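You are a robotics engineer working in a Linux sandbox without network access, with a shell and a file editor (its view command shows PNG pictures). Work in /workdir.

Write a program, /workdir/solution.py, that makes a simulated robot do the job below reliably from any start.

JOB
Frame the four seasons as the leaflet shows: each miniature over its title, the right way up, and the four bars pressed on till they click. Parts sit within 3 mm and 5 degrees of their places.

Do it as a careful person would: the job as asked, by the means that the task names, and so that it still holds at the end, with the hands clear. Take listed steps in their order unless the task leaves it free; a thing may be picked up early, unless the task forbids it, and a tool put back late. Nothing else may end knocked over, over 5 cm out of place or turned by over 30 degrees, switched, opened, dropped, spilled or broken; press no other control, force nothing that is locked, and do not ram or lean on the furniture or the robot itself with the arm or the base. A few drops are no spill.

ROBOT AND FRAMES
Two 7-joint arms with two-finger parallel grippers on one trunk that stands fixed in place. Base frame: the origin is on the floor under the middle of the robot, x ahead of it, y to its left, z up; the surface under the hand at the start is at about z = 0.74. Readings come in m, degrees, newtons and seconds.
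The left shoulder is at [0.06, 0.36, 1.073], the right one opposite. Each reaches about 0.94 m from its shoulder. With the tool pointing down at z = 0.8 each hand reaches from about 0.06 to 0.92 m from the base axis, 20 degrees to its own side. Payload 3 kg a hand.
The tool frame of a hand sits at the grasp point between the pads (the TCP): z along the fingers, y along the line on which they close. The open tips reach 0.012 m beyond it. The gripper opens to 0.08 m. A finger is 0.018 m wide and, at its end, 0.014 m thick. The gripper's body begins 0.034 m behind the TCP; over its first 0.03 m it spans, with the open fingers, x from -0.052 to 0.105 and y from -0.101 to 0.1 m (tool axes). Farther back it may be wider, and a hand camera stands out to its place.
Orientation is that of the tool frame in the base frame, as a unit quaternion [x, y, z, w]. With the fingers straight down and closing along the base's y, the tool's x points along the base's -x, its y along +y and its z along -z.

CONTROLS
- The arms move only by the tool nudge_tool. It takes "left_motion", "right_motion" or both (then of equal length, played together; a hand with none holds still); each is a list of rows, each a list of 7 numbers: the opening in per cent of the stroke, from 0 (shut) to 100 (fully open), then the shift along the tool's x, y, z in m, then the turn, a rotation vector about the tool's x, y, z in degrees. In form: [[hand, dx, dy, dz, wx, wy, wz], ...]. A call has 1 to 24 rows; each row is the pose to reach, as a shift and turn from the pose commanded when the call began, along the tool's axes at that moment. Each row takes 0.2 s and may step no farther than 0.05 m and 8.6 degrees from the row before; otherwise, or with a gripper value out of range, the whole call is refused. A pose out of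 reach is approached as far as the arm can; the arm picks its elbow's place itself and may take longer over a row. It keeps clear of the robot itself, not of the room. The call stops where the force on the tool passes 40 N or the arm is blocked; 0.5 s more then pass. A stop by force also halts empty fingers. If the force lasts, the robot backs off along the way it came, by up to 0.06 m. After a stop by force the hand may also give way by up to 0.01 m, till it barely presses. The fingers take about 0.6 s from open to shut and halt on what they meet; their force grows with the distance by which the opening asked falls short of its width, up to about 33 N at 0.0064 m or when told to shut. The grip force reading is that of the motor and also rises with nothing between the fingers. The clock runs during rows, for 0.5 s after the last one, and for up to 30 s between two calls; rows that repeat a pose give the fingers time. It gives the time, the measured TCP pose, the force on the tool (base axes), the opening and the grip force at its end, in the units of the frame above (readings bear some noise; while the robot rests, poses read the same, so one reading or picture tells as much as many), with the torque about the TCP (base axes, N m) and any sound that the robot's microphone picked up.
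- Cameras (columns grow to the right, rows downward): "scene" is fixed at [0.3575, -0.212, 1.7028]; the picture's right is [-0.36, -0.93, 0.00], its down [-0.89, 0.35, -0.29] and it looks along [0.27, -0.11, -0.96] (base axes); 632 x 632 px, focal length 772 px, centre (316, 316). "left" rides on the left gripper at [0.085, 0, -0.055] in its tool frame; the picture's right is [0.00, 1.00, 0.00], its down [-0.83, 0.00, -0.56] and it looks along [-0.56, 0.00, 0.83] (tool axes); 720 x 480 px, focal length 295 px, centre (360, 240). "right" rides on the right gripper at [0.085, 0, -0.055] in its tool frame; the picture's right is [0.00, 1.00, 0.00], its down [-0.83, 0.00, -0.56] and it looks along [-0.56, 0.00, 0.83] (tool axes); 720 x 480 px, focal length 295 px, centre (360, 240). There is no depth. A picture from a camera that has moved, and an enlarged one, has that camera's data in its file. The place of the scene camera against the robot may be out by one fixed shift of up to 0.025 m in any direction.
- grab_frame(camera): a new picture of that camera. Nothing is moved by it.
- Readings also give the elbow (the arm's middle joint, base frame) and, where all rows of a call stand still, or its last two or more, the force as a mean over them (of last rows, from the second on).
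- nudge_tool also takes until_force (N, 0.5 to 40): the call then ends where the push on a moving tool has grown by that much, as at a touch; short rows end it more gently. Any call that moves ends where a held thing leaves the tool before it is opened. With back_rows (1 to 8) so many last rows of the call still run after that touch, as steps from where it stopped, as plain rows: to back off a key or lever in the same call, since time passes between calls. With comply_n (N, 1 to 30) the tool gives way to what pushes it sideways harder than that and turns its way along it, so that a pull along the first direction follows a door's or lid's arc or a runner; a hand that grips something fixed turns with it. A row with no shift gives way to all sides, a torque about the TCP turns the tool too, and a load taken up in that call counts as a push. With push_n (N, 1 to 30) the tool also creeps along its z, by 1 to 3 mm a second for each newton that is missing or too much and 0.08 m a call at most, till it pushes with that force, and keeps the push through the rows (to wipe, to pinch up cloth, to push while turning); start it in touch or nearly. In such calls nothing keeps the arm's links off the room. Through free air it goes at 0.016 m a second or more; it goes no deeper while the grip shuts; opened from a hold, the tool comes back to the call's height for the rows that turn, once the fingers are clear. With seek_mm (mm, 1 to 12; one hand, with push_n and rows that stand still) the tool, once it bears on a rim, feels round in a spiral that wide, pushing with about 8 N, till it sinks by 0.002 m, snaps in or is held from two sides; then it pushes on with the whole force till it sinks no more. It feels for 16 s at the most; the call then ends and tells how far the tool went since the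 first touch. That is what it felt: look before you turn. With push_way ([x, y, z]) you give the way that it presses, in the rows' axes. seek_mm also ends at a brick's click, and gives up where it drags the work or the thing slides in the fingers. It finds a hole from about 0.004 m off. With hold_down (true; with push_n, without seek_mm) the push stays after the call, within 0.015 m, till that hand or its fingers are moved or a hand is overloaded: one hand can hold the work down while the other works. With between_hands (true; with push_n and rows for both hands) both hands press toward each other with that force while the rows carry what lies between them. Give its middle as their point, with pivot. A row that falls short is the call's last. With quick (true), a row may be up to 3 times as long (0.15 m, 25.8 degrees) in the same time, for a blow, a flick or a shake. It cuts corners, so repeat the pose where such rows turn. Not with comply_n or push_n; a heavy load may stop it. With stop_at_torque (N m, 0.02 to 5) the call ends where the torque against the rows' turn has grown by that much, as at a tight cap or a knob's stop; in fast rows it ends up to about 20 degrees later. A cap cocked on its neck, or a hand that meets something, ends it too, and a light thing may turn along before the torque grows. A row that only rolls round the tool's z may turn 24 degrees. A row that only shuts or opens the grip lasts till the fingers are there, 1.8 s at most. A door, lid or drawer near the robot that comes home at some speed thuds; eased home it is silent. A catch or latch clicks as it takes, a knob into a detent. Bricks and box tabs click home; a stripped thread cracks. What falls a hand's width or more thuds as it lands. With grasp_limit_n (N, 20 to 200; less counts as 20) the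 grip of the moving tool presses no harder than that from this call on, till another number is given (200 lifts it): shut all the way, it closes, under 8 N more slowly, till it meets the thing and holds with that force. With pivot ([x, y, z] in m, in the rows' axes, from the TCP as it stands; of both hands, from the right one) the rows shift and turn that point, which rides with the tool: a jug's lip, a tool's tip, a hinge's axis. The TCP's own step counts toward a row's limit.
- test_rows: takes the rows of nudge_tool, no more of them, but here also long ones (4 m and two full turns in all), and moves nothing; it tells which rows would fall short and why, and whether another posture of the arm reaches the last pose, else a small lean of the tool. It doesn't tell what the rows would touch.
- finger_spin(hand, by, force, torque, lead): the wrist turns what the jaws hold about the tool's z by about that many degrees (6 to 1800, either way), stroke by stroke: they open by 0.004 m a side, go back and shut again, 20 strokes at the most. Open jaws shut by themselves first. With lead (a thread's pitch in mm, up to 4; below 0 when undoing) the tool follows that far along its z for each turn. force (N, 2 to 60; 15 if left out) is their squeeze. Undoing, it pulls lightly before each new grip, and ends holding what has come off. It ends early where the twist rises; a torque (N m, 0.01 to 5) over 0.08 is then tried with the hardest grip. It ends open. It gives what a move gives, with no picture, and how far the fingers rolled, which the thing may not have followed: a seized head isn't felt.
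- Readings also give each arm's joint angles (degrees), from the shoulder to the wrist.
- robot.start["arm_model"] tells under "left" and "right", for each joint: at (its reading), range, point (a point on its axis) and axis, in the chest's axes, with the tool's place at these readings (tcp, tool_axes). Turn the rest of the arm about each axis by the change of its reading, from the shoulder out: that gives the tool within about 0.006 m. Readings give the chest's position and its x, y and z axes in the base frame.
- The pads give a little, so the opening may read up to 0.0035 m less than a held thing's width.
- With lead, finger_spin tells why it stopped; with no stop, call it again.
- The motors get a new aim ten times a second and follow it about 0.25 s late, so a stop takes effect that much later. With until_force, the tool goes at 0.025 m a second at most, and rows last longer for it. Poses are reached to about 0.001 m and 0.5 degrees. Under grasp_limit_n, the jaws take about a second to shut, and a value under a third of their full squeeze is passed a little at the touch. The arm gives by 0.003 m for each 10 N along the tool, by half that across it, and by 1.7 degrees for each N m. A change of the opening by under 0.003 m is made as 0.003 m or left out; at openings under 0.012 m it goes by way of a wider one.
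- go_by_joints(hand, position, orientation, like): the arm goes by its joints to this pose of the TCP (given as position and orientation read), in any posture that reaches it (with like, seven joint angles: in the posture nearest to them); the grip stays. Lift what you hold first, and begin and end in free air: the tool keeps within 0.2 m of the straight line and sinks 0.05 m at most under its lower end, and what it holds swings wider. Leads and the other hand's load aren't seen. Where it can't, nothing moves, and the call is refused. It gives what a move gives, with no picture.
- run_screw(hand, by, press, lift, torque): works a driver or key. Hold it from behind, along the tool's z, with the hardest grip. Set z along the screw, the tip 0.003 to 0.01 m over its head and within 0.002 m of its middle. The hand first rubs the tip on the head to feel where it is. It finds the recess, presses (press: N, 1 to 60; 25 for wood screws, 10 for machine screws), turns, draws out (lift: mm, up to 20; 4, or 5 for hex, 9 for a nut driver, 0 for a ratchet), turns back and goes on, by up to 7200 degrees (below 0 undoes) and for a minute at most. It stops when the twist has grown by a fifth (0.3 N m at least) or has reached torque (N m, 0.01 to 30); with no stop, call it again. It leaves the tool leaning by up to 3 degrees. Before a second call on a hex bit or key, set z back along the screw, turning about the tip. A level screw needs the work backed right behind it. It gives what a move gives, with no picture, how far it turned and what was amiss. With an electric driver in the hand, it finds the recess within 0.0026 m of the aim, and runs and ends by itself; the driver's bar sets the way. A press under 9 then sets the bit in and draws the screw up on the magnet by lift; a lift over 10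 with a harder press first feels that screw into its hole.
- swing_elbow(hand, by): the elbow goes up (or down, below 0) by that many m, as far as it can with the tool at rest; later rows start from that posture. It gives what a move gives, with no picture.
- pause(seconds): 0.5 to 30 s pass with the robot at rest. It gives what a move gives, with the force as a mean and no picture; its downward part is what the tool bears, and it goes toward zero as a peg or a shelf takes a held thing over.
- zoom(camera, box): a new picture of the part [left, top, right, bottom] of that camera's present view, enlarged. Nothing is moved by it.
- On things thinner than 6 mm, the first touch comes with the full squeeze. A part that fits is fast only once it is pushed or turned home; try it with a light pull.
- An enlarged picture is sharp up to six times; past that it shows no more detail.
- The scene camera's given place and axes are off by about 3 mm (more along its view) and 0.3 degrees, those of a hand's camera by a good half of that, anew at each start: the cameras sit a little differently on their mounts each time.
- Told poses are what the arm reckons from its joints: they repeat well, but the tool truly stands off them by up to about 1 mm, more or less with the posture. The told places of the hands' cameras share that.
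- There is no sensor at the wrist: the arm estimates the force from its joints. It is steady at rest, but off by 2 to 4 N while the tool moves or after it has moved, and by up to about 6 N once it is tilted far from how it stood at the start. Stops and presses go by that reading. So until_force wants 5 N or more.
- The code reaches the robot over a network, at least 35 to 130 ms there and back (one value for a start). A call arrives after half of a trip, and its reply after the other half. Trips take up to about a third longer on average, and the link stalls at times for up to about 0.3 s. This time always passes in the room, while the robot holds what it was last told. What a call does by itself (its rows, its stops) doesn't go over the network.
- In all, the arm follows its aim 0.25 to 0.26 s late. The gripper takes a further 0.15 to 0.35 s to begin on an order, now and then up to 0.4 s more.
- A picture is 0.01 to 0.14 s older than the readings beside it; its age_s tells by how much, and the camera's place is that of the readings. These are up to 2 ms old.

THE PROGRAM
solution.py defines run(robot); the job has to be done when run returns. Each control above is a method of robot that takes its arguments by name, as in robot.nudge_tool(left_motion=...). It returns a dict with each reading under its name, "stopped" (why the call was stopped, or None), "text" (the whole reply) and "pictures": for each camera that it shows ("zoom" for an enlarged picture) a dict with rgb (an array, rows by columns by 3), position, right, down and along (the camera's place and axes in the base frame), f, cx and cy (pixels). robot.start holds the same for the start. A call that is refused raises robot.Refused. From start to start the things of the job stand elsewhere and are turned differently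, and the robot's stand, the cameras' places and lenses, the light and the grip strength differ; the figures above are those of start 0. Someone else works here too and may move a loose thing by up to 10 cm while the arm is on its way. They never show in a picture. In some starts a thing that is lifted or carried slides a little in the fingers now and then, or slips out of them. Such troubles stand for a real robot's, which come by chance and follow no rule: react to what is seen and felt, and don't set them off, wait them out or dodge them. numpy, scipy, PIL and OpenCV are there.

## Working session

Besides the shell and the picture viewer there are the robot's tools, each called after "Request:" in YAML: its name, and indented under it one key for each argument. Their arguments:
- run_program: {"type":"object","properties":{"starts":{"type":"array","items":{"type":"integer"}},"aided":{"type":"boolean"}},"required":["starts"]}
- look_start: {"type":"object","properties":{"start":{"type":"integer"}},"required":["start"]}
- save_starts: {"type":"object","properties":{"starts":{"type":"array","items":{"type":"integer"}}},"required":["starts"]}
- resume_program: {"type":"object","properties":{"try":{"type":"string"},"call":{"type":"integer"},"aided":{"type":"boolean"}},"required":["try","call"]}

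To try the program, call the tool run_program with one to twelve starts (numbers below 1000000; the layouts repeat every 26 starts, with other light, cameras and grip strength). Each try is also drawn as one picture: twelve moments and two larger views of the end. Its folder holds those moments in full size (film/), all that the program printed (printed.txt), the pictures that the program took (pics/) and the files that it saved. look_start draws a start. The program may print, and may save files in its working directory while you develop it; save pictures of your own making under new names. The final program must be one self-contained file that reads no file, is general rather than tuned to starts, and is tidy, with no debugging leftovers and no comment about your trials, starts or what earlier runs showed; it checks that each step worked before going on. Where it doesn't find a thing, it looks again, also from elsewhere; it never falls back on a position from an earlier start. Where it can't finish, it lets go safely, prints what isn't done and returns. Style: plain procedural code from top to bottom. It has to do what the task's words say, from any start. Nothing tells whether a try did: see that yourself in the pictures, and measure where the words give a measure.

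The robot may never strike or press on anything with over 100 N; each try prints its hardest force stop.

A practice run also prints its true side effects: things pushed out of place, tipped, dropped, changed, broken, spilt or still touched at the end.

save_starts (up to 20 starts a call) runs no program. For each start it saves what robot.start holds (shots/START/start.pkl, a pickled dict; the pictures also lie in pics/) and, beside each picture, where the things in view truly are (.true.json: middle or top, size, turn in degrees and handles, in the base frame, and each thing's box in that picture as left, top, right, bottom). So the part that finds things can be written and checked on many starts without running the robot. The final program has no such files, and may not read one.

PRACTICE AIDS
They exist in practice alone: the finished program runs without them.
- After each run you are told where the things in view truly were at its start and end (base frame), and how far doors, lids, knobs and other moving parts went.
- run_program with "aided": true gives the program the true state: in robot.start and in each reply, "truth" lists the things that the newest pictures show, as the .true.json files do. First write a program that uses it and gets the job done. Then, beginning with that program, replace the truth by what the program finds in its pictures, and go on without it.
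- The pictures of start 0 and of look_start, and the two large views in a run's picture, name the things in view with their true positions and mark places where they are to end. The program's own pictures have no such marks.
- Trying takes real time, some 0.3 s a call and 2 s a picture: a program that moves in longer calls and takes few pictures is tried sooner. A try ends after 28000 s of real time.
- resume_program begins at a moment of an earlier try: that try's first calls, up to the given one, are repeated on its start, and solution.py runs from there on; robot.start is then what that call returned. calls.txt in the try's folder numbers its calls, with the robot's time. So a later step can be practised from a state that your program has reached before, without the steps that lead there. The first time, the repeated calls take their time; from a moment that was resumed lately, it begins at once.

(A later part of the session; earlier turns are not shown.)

View /workdir/dev/m0.png

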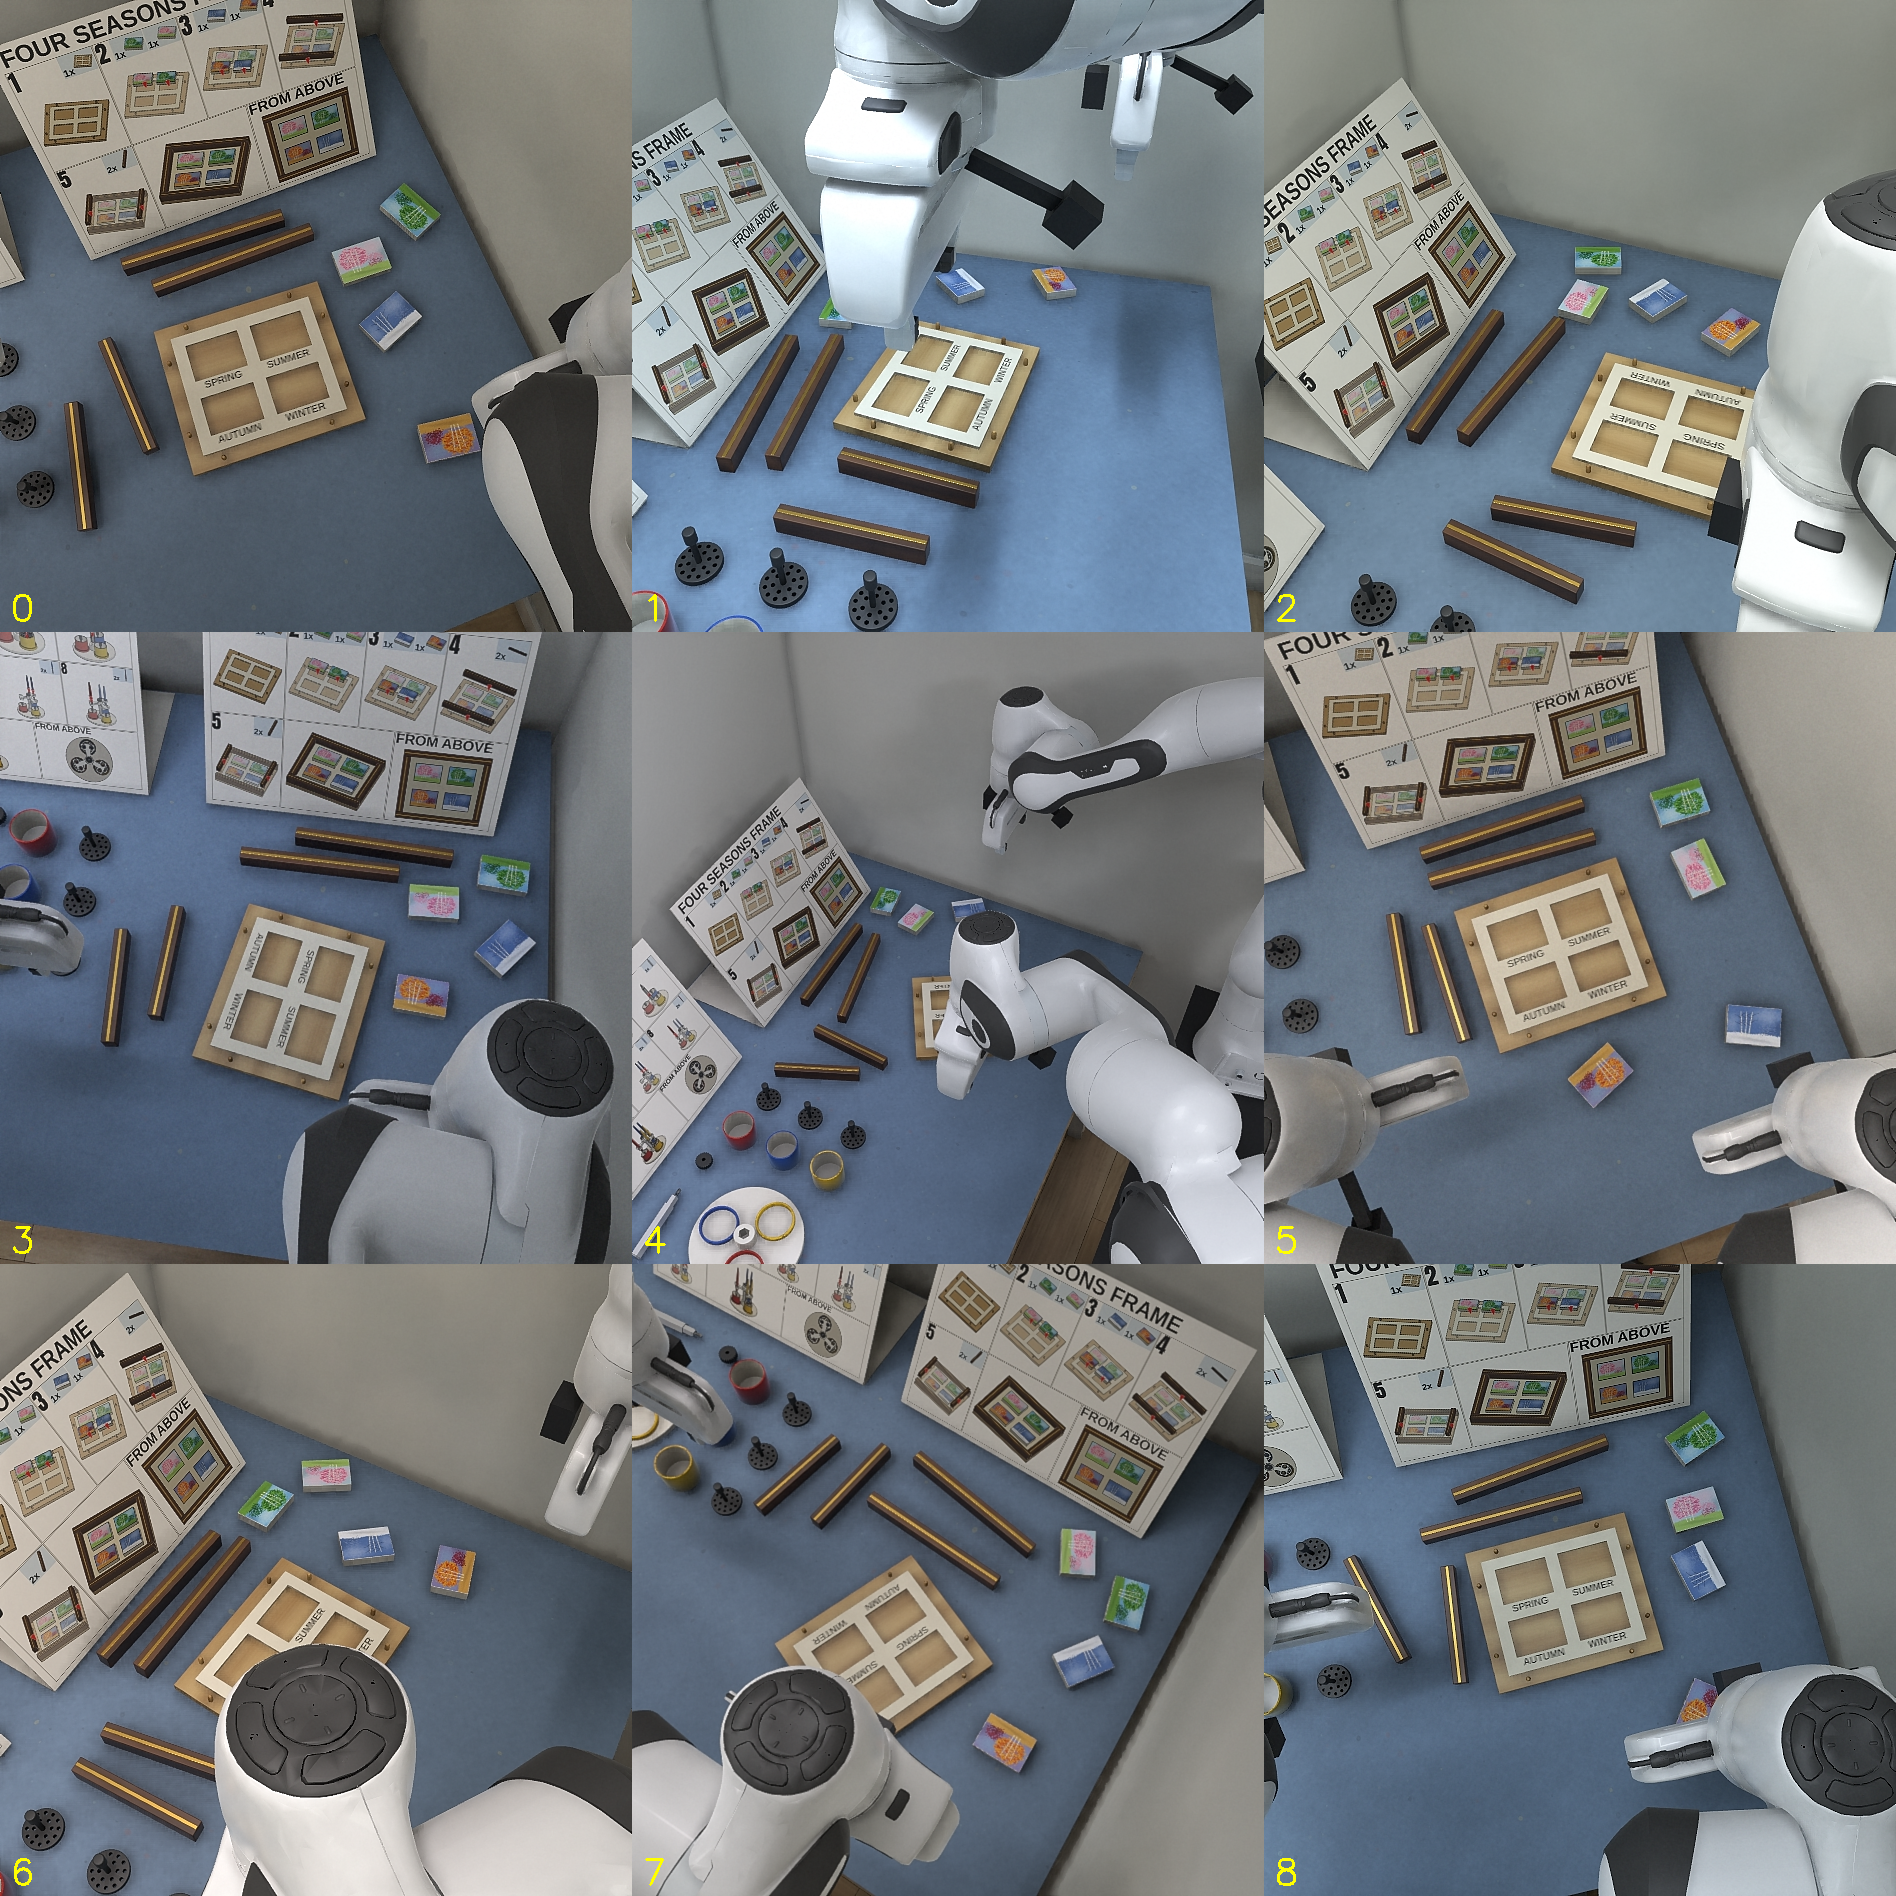

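View /workdir/dev/m1.png

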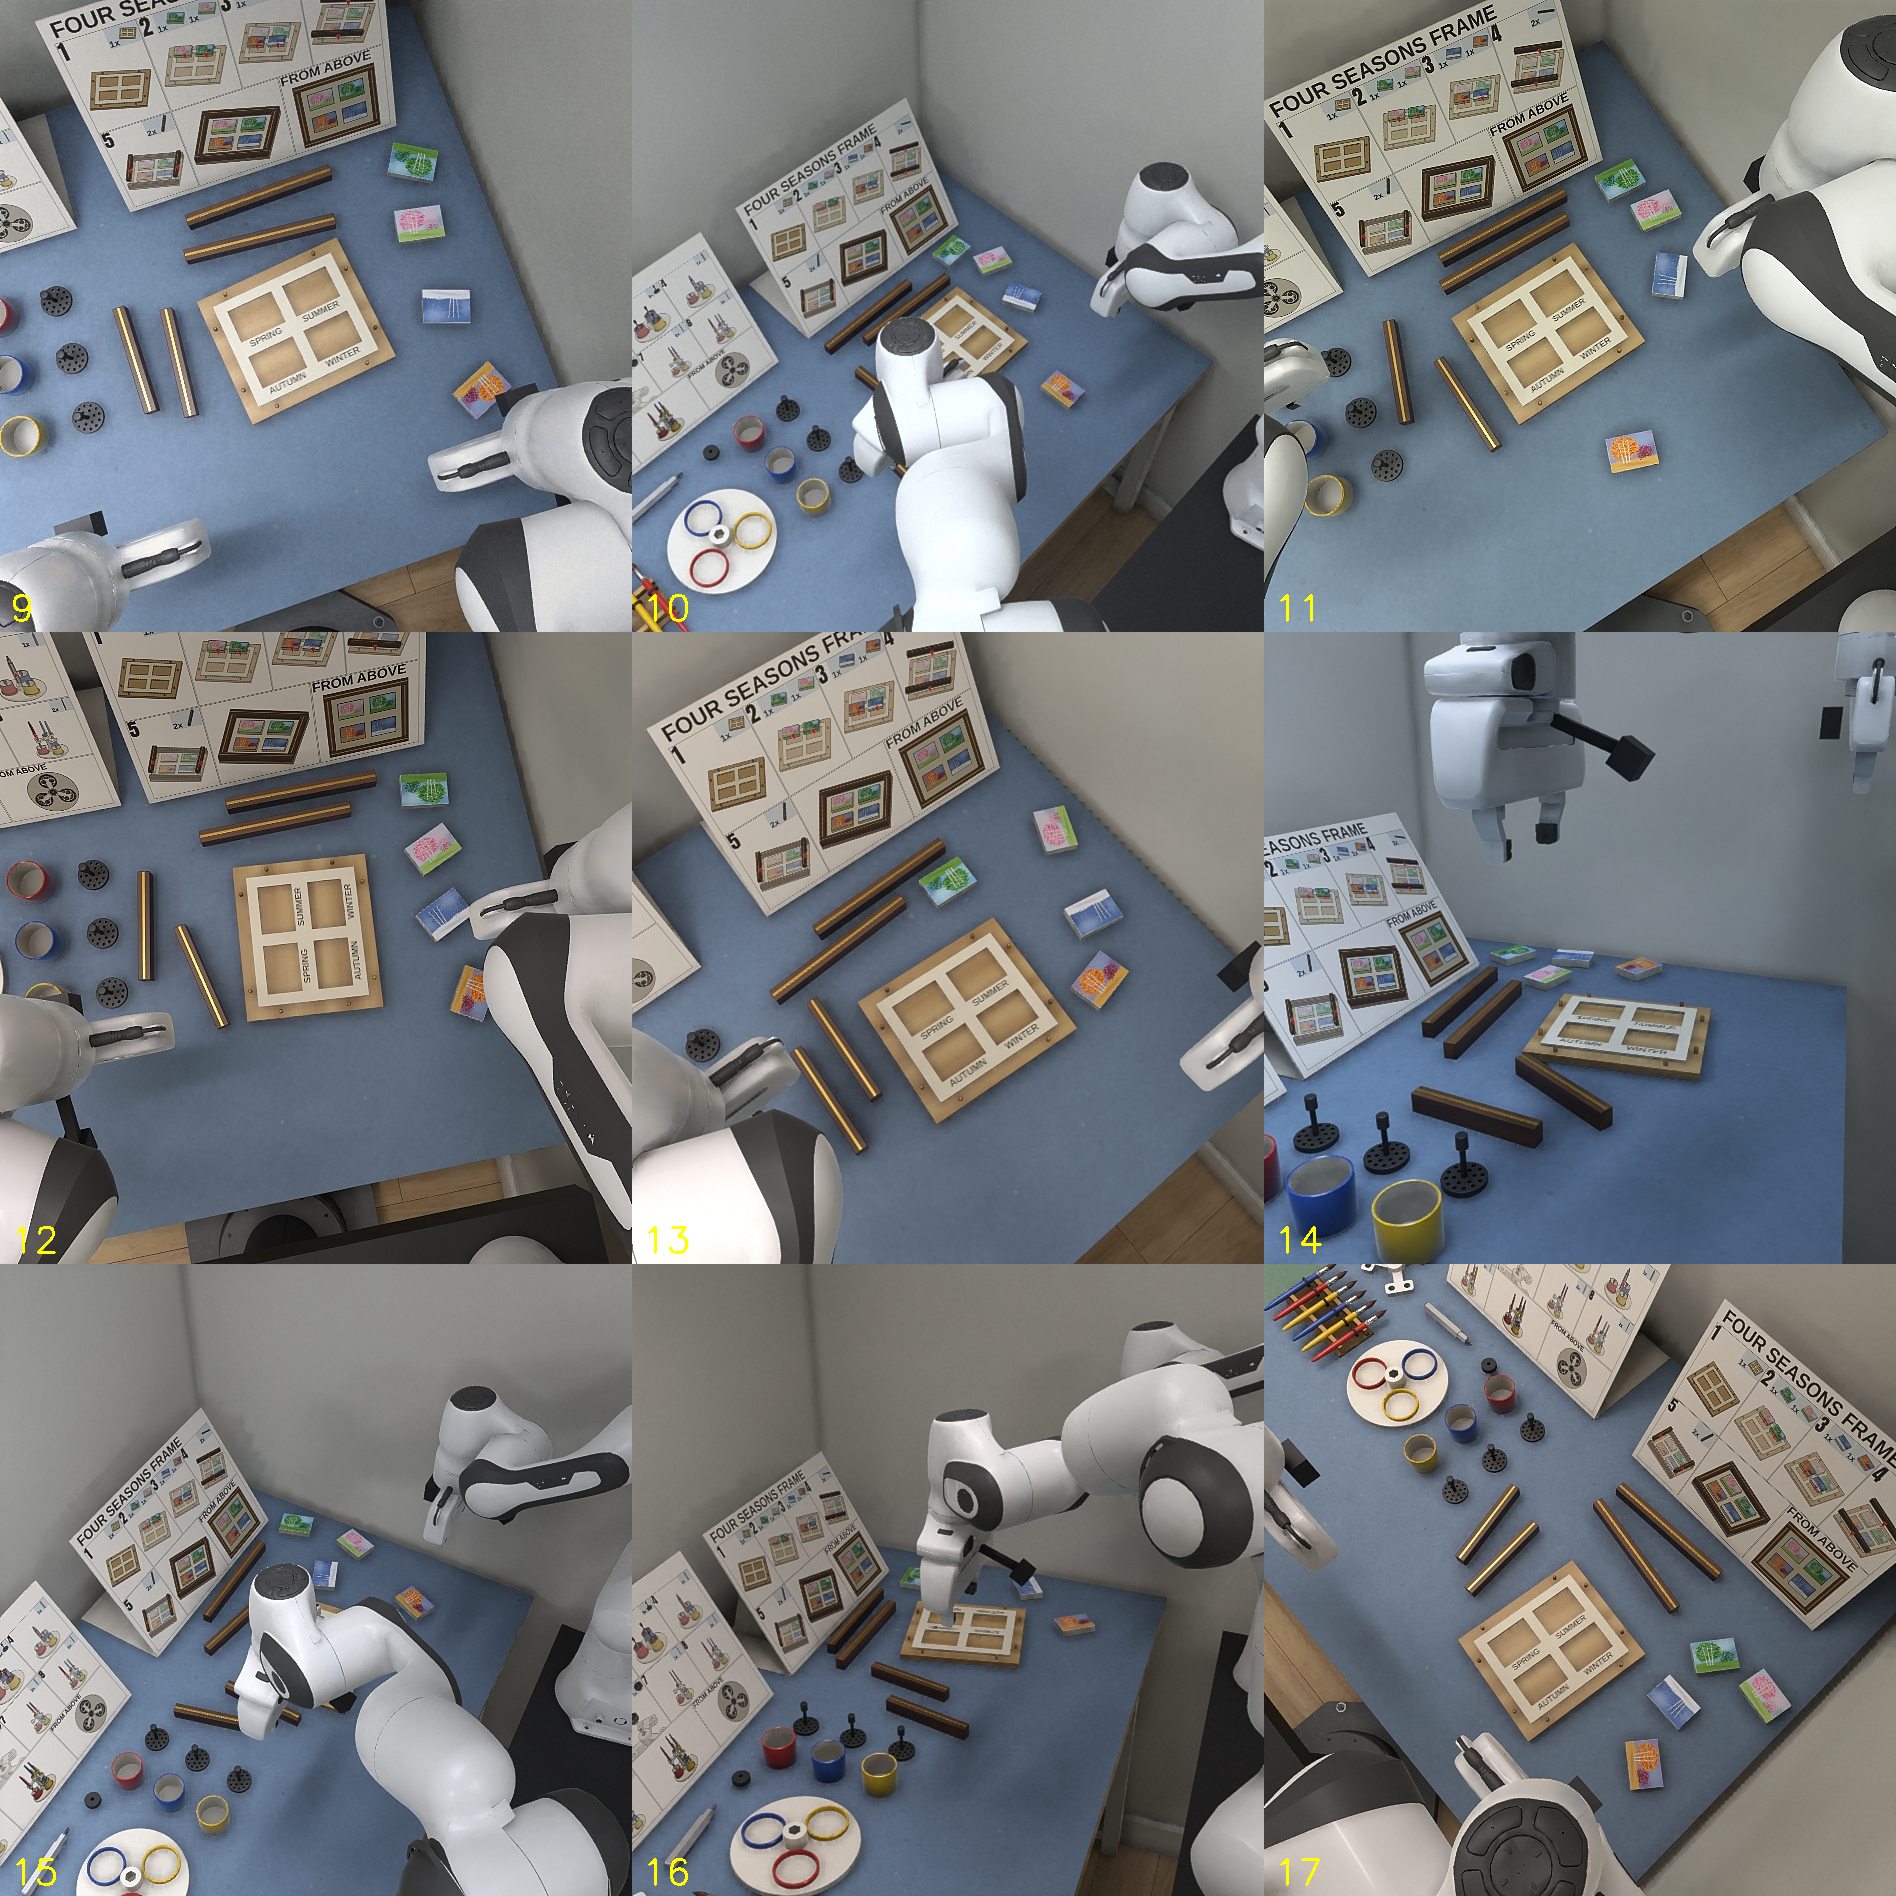

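View /workdir/dev/m2.png

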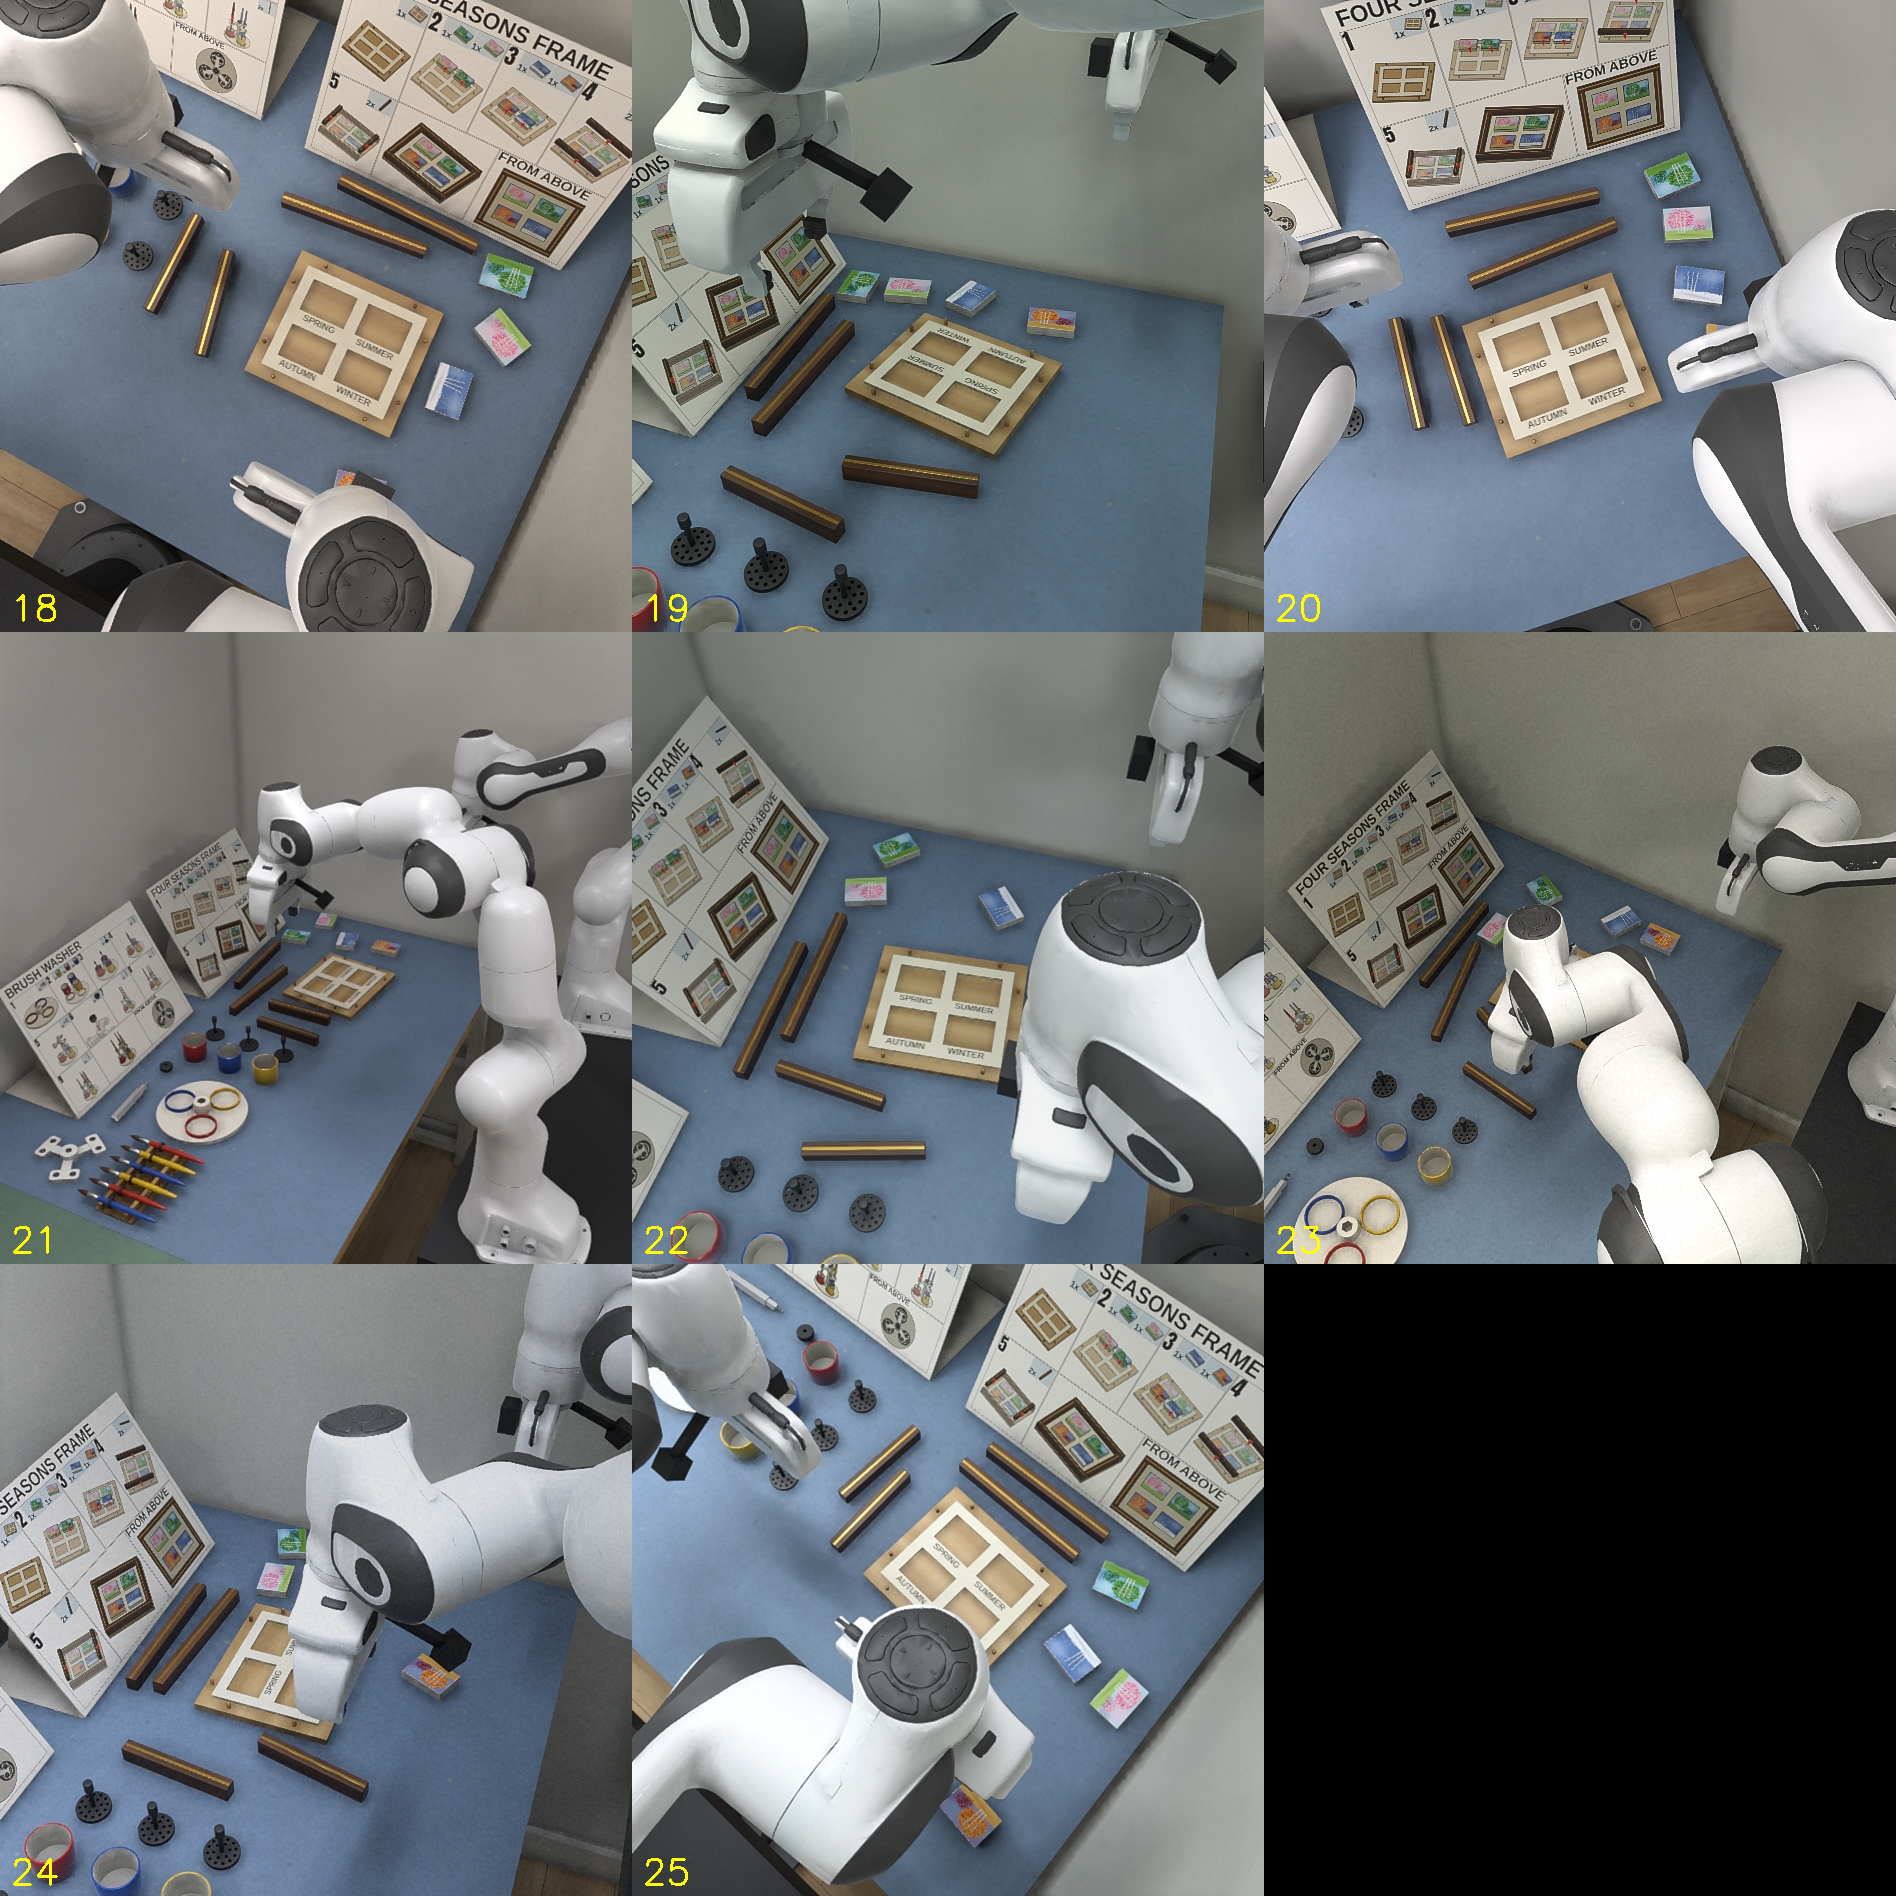

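```bash
cd /workdir; cat > solution.py <<'E'
import numpy as np, cv2, pickle
from scipy.spatial.transform import Rotation as Rot

def pose(r,h):
    return np.array(r[h+'_position']), Rot.from_quat(r[h+'_orientation'])
def move(robot,r,h,p,R,g=100,**kw):
    p0,R0=pose(r,h)
    d=R0.inv().apply(np.array(p)-p0); w=(R0.inv()*R).as_rotvec(degrees=True)
    n=int(max(1,np.ceil(np.linalg.norm(d)/0.04),np.ceil(np.linalg.norm(w)/8)))
    rows=[[g,*(d*k/n),*(w*k/n)] for k in range(1,n+1)]
    rows=[[float(v) for v in x] for x in rows]
    return robot.nudge_tool(**{h+'_motion':rows},**kw)
def down(yaw,pitch=0):
    return Rot.from_euler('z',yaw,degrees=True)*Rot.from_euler('y',pitch,degrees=True)*Rot.from_quat([0,1,0,0])
def run(robot):
    r=robot.start
    print(r['truth'])
    P={}
    for i,b in enumerate([[0,0,400,280],[0,40,140,180],[90,20,230,160],[170,0,310,140],[240,-0,380,140],[50,130,190,270],[140,110,280,250],[240,70,380,210]]):
        z=robot.zoom(camera='scene',box=b); P[f'leaf{i}']=z['pictures']
    print(z['text']); print({k:v for k,v in z['pictures']['zoom'].items() if k!='rgb'}, z['pictures']['zoom']['rgb'].shape)
    r=move(robot,r,'left',[0.45,0.3,1.08],down(0))
    print(r['text'], r['pictures'].keys())
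    r=move(robot,r,'right',[0.65,-0.24,0.95],down(0,20))
    print(r['text'])
    P['a']=robot.grab_frame(camera='right')['pictures']
    z=robot.zoom(camera='right',box=[180,0,540,300]); P['az']=z['pictures']
    print(z['text']); print({k:v for k,v in z['pictures']['zoom'].items() if k!='rgb'}, z['pictures']['zoom']['rgb'].shape)
    r=move(robot,r,'right',[0.55,-0.24,0.85],down(0,0))
    P['b']=robot.grab_frame(camera='right')['pictures']
    z=robot.zoom(camera='right',box=[200,100,520,340]); P['bz']=z['pictures']
    r=move(robot,r,'right',[0.65,-0.44,0.88],down(0,0))
    P['c']=robot.grab_frame(camera='right')['pictures']
    r=move(robot,r,'right',[0.65,-0.05,0.85],down(0,0))
    P['d']=robot.grab_frame(camera='right')['pictures']
    r=move(robot,r,'right',[0.78,-0.24,1.0],down(0,-10))
    P['e']=robot.grab_frame(camera='right')['pictures']
    print(r['text'])
    pickle.dump(P,open('P.pkl','wb'))
E
```

```text
(no output)
```

Request:
run_program:
  starts: [0]
  aided: true

```text
start 0: the program ran to its end; ended at 15 s after 21 calls; force stops 0; side effects: none; picture: runs/003_start0/film.png
truly, at the start (base frame, m): frame backboard middle [0.601, -0.242, 0.752], turned -93.0 degrees; autumn miniature middle [0.44, -0.436, 0.748], turned 82.0 degrees; winter miniature middle [0.607, -0.427, 0.748], turned -68.0 degrees; spring miniature middle [0.698, -0.424, 0.748], turned -92.0 degrees; summer miniature middle [0.743, -0.513, 0.748], turned 24.0 degrees; long frame bar middle [0.761, -0.265, 0.752], turned -89.0 degrees; short frame bar middle [0.635, -0.079, 0.752], turned 95.0 degrees; long frame bar middle [0.8, -0.236, 0.752], turned -92.0 degrees; short frame bar middle [0.572, 0.001, 0.752], turned -99.0 degrees; rinsing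 grid middle [0.565, 0.062, 0.767], turned 90.0 degrees; rinsing grid middle [0.653, 0.062, 0.767], turned 90.0 degrees; yellow rinsing cup middle [0.565, 0.145, 0.762], turned 90.0 degrees; blue rinsing cup middle [0.653, 0.145, 0.762], turned 90.0 degrees; rinsing grid middle [0.741, 0.062, 0.767], turned 90.0 degrees; red rinsing cup middle [0.741, 0.145, 0.762], turned 90.0 degrees; black thumb nut middle [0.77, 0.215, 0.748], turned 90.0 degrees
truly, at the end (base frame, m): frame backboard middle [0.601, -0.242, 0.752], turned -93.0 degrees; winter miniature middle [0.607, -0.427, 0.748], turned -68.0 degrees; spring miniature middle [0.698, -0.424, 0.748], turned -92.0 degrees; summer miniature middle [0.743, -0.513, 0.748], turned 24.0 degrees; long frame bar middle [0.761, -0.265, 0.752], turned -89.0 degrees; short frame bar middle [0.635, -0.079, 0.752], turned 95.0 degrees; long frame bar middle [0.8, -0.236, 0.752], turned -92.0 degrees; short frame bar middle [0.572, 0.001, 0.752], turned -99.0 degrees; frame leaflet middle [0.934, -0.293, 0.873], turned -89.0 degrees; yellow rinsing cup middle [0.565, 0.145, 0.762], turned 90.0 degrees; brush washer base middle [0.625, 0.3, 0.758], turned -90.0 degrees; red ringed brush middle [0.62, 0.433, 0.761], turned -90.0 degrees; rinsing grid middle [0.741, 0.062, 0.767], turned 90.0 degrees; yellow ringed brush middle [0.62, 0.464, 0.761], turned -90.0 degrees; blue rinsing cup middle [0.653, 0.145, 0.762], turned 90.0 degrees; rinsing grid middle [0.653, 0.062, 0.767], turned 90.0 degrees
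5.4, -27.8, -6.2, 145.2, -3.1, 62.4, 11.3]
left_elbow: [-0.0101, 0.388, 1.3911]
right_position: [0.4154, -0.4829, 1.084]
right_orientation: [-0.001, 1.0, 0.001, -0.001]
right_ft_force: [-0.5, -0.6, 1.4]
right_ft_torque: [0.06, 0.01, -0.05]
right_gripper_width: 0.08
right_gripper_force: 0.1
right_joint angles: [-17.3, -31.2, -1.6, 147.3, -0.9, 64.0, -18.4]
right_elbow: [-0.0298, -0.334, 1.3859]
left joints allow a turn about the tool's z of: [270.0, -160.0]
chest position: [0.0003, -0.0002, 1.073]
chest axes: [[1.0, 0.0001, -0.0002], [-0.0001, 1.0, 0.0002], [0.0002, -0.0002, 1.0]] dict_keys([])
time_s: 6.1
left_position: [0.4498, 0.2994, 1.0795]
left_orientation: [0.0, 1.0, 0.0, 0.0]
left_ft_force: [-0.1, 0.0, 2.2]
left_ft_torque: [0.03, -0.13, 0.06]
left_gripper_width: 0.08
left_gripper_force: 0.2
left_joint angles: [15.4, -27.5, -6.1, 144.9, -3.1, 62.5, 11.5]
left_elbow: [-0.0079, 0.3881, 1.3911]
right_position: [0.6506, -0.2417, 0.9513]
right_orientation: [0.003, 0.985, -0.002, -0.171]
right_ft_force: [-1.3, 1.9, 0.4]
right_ft_torque: [-0.09, -0.24, -0.02]
right_gripper_width: 0.08
right_gripper_force: 0.1
right_joint angles: [-1.5, 28.5, 13.9, 94.9, -2.8, 76.7, 13.4]
right_elbow: [0.2819, -0.346, 1.312]
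right joints allow a turn about the tool's z of: [110.0, -250.0]
chest position: [0.0001, 0.0, 1.073]
chest axes: [[1.0, 0.0, 0.0], [0.0, 1.0, 0.0], [0.0, 0.0, 1.0]]
1.60 times; it has an f, cx and cy of its own
{'position': array([ 0.589 , -0.2405,  1.0326]), 'right': array([ 0.0048,  1.    , -0.0029]), 'down': array([ 0.9681, -0.0039,  0.2504]), 'along': array([ 0.2503, -0.004 , -0.9682]), 'f': 472.6, 'cx': 360.0, 'cy': 384.0, 'age_s': 0.047} (480, 720, 3)
time_s: 14.9
left_position: [0.4497, 0.2996, 1.0795]
left_orientation: [0.0, 1.0, 0.0, 0.0]
left_ft_force: [-0.1, -0.3, 0.7]
left_ft_torque: [0.17, 0.03, 0.11]
left_gripper_width: 0.08
left_gripper_force: 0.0
left_joint angles: [15.4, -27.5, -6.0, 145.0, -3.1, 62.5, 11.5]
left_elbow: [-0.0082, 0.3878, 1.391]
right_position: [0.779, -0.241, 1.0001]
right_orientation: [-0.001, 0.996, 0.003, 0.088]
right_ft_force: [-1.8, -1.1, 0.7]
right_ft_torque: [0.08, -0.19, -0.03]
right_gripper_width: 0.08
right_gripper_force: 0.1
right_joint angles: [1.6, 30.7, 9.8, 88.9, -8.2, 51.1, 14.2]
right_elbow: [0.2909, -0.3389, 1.303]
right joints allow a turn about the tool's z of: [110.0, -240.0]
chest position: [0.0002, 0.0001, 1.073]
chest axes: [[1.0, -0.0001, -0.0001], [0.0001, 1.0, -0.0001], [0.0001, 0.0001, 1.0]]
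```

```bash
cd /workdir; ls runs/003_start0 runs/003_start0/*/; cat runs/003_start0/calls.txt; head -c 1500 runs/003_start0/printed.txt; echo; grep -n "times" -B3 -A3 runs/003_start0/printed.txt | cut -c1-400
```

```text
runs/003_start0:
P.pkl
calls.txt
film
film.png
pics
printed.txt
solution.py

runs/003_start0/film/:
00_0s.png
01_0s.png
02_6s.png
03_6s.png
04_6s.png
05_6s.png
06_13s.png
07_13s.png
08_13s.png
09_13s.png
10_15s.png
11_15s.png

runs/003_start0/pics/:
000_left.json
000_left.png
000_right.json
000_right.png
000_scene.json
000_scene.png
001_zoom.json
001_zoom.png
002_zoom.json
002_zoom.png
003_zoom.json
003_zoom.png
004_zoom.json
004_zoom.png
005_zoom.json
005_zoom.png
006_zoom.json
006_zoom.png
007_zoom.json
007_zoom.png
008_zoom.json
008_zoom.png
012_right.json
012_right.png
013_zoom.json
013_zoom.png
015_right.json
015_right.png
016_zoom.json
016_zoom.png
018_right.json
018_right.png
021_right.json
021_right.png
023_right.json
023_right.png
1 0.1 s zoom
2 0.2 s zoom
3 0.2 s zoom
4 0.3 s zoom
5 0.4 s zoom
6 0.4 s zoom
7 0.5 s zoom
8 0.6 s zoom
9 2.8 s nudge_tool
10 6.1 s nudge_tool
11 6.2 s grab_frame
12 6.2 s zoom
13 8.4 s nudge_tool
14 8.4 s grab_frame
15 8.5 s zoom
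16 10.3 s nudge_tool
17 10.3 s grab_frame
18 12.9 s nudge_tool
19 13.0 s grab_frame
20 14.9 s nudge_tool
21 15.0 s grab_frame
[{'name': 'frame backboard', 'centre': [0.601, -0.242, 0.752], 'size': [0.224, 0.194, 0.024], 'yaw': -93.0, 'tilt': 0, 'foot_top_z': [0.74, 0.764]}, {'name': 'autumn miniature', 'centre': [0.44, -0.436, 0.748], 'size': [0.068, 0.048, 0.016], 'yaw': 82.0, 'tilt': 0, 'foot_top_z': [0.74, 0.756]}, {'name': 'winter miniature', 'centre': [0.607, -0.427, 0.748], 'size': [0.068, 0.048, 0.016], 'yaw': -68.0, 'tilt': 0, 'foot_top_z': [0.74, 0.756]}, {'name': 'spring miniature', 'centre': [0.698, -0.424, 0.748], 'size': [0.068, 0.048, 0.016], 'yaw': -92.0, 'tilt': 0, 'foot_top_z': [0.74, 0.756]}, {'name': 'summer miniature', 'centre': [0.743, -0.513, 0.748], 'size': [0.068, 0.048, 0.016], 'yaw': 24.0, 'tilt': 0, 'foot_top_z': [0.74, 0.756]}, {'name': 'long frame bar', 'centre': [0.761, -0.265, 0.752], 'size': [0.224, 0.018, 0.024], 'yaw': -89.0, 'tilt': 0, 'foot_top_z': [0.74, 0.764]}, {'name': 'short frame bar', 'centre': [0.635, -0.079, 0.752], 'size': [0.018, 0.157, 0.024], 'yaw': 95.0, 'tilt': 0, 'foot_top_z': [0.74, 0.764]}, {'name': 'long frame bar', 'centre': [0.8, -0.236, 0.752], 'size': [0.224, 0.018, 0.024], 'yaw': -92.0, 'tilt': 0, 'foot_top_z': [0.74, 0.764]}, {'name': 'short frame bar', 'centre': [0.572, 0.001, 0.752], 'size': [0.018, 0.157, 0.024], 'yaw': -99.0, 'tilt': 0, 'foot_top_z': [0.74, 0.764]}, {'name': 'rinsing grid', 'centre': [0.565, 0.062, 0.767], 'size': [0.044, 0.044, 0.054], 'yaw': 90.0, 'tilt': 0, 'foot_top_z': [0.74, 0.794]}, {'name': 'rinsing grid', 'cen
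1-[{'name': 'frame backboard', 'centre': [0.601, -0.242, 0.752], 'size': [0.224, 0.194, 0.024], 'yaw': -93.0, 'tilt': 0, 'foot_top_z': [0.74, 0.764]}, {'name': 'autumn miniature', 'centre': [0.44, -0.436, 0.748], 'size': [0.068, 0.048, 0.016], 'yaw': 82.0, 'tilt': 0, 'foot_top_z': [0.74, 0.756]}, {'name': 'winter miniature', 'centre': [0.607, -0.427, 0.748], 'size': [0.068, 0.048, 0.016], 'yaw': -
2:4.51 times; it has an f, cx and cy of its own
3-{'position': array([ 0.3575, -0.212 ,  1.7028]), 'right': array([-0.3611, -0.9325,  0.    ]), 'down': array([-0.8913,  0.3451, -0.294 ]), 'along': array([ 0.2741, -0.1061, -0.9558]), 'f': 3486.0, 'cx': 343.1, 'cy': 1110.5, 'age_s': 0.026} (632, 632, 3)
4-time_s: 2.8
5-left_position: [0.4492, 0.3002, 1.0797]
--
41-right joints allow a turn about the tool's z of: [110.0, -250.0]
42-chest position: [0.0001, 0.0, 1.073]
43-chest axes: [[1.0, 0.0, 0.0], [0.0, 1.0, 0.0], [0.0, 0.0, 1.0]]
44:1.60 times; it has an f, cx and cy of its own
45-{'position': array([ 0.589 , -0.2405,  1.0326]), 'right': array([ 0.0048,  1.    , -0.0029]), 'down': array([ 0.9681, -0.0039,  0.2504]), 'along': array([ 0.2503, -0.004 , -0.9682]), 'f': 472.6, 'cx': 360.0, 'cy': 384.0, 'age_s': 0.047} (480, 720, 3)
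46-time_s: 14.9
47-left_position: [0.4497, 0.2996, 1.0795]
```

View /workdir/runs/003_start0/film.png

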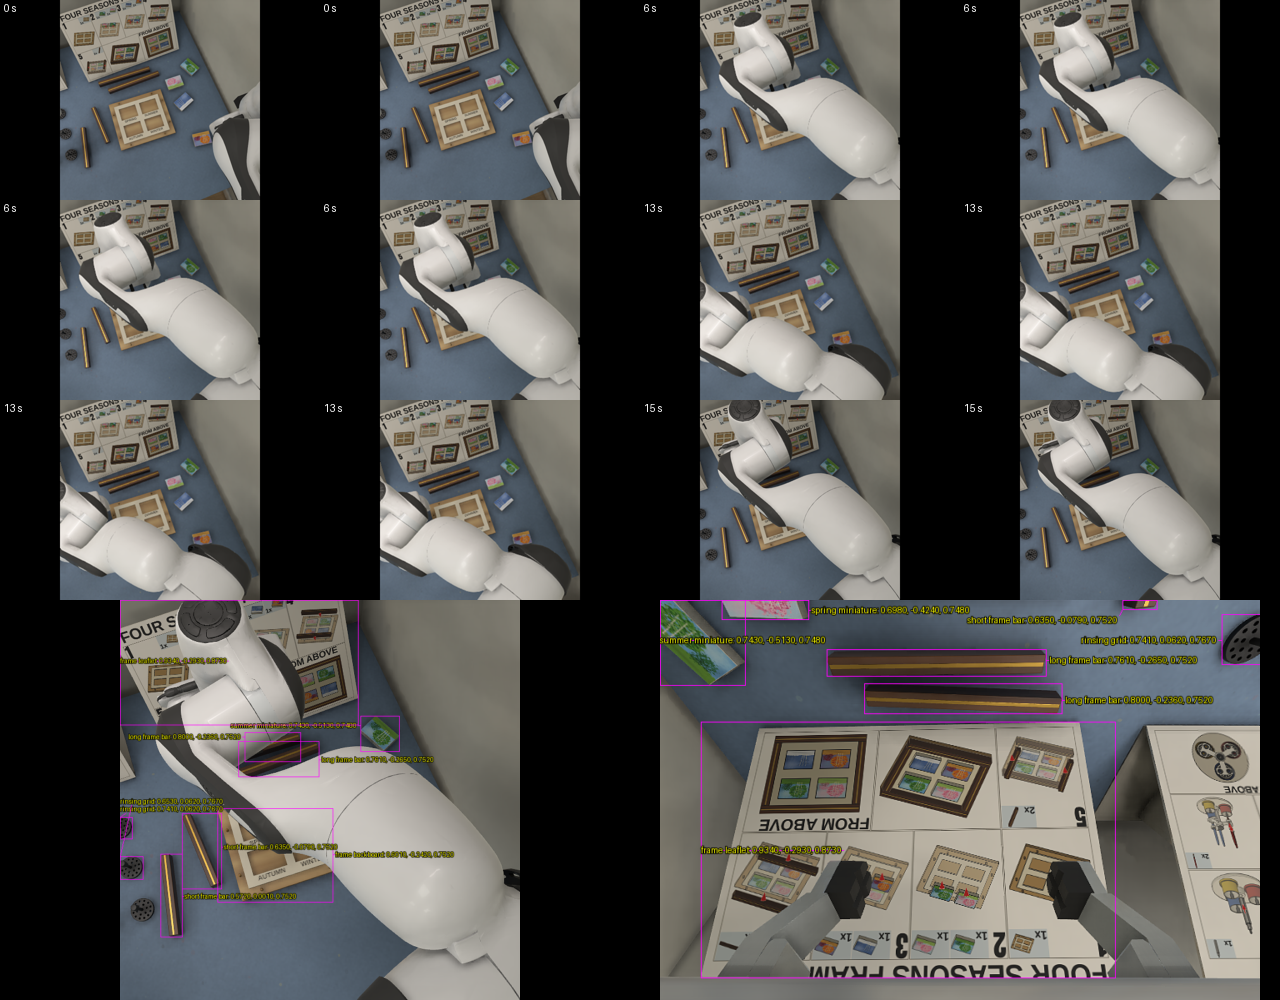

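```bash
cd /workdir; python3 -c "
import cv2,numpy as np
p='runs/003_start0/pics/'
I=[cv2.imread(p+f'00{i}_zoom.png') for i in (3,4,5,6,7,8)]
cv2.imwrite('dev/a.png',np.vstack([np.hstack(I[:3]),np.hstack(I[3:])]))
I=[cv2.imread(p+n+'.png') for n in ('012_right','013_zoom','015_right','016_zoom','018_right','021_right')]
cv2.imwrite('dev/b.png',np.vstack([np.hstack(I[:2]),np.hstack(I[2:4]),np.hstack(I[4:])]))
"
```

```text
(no output)
```

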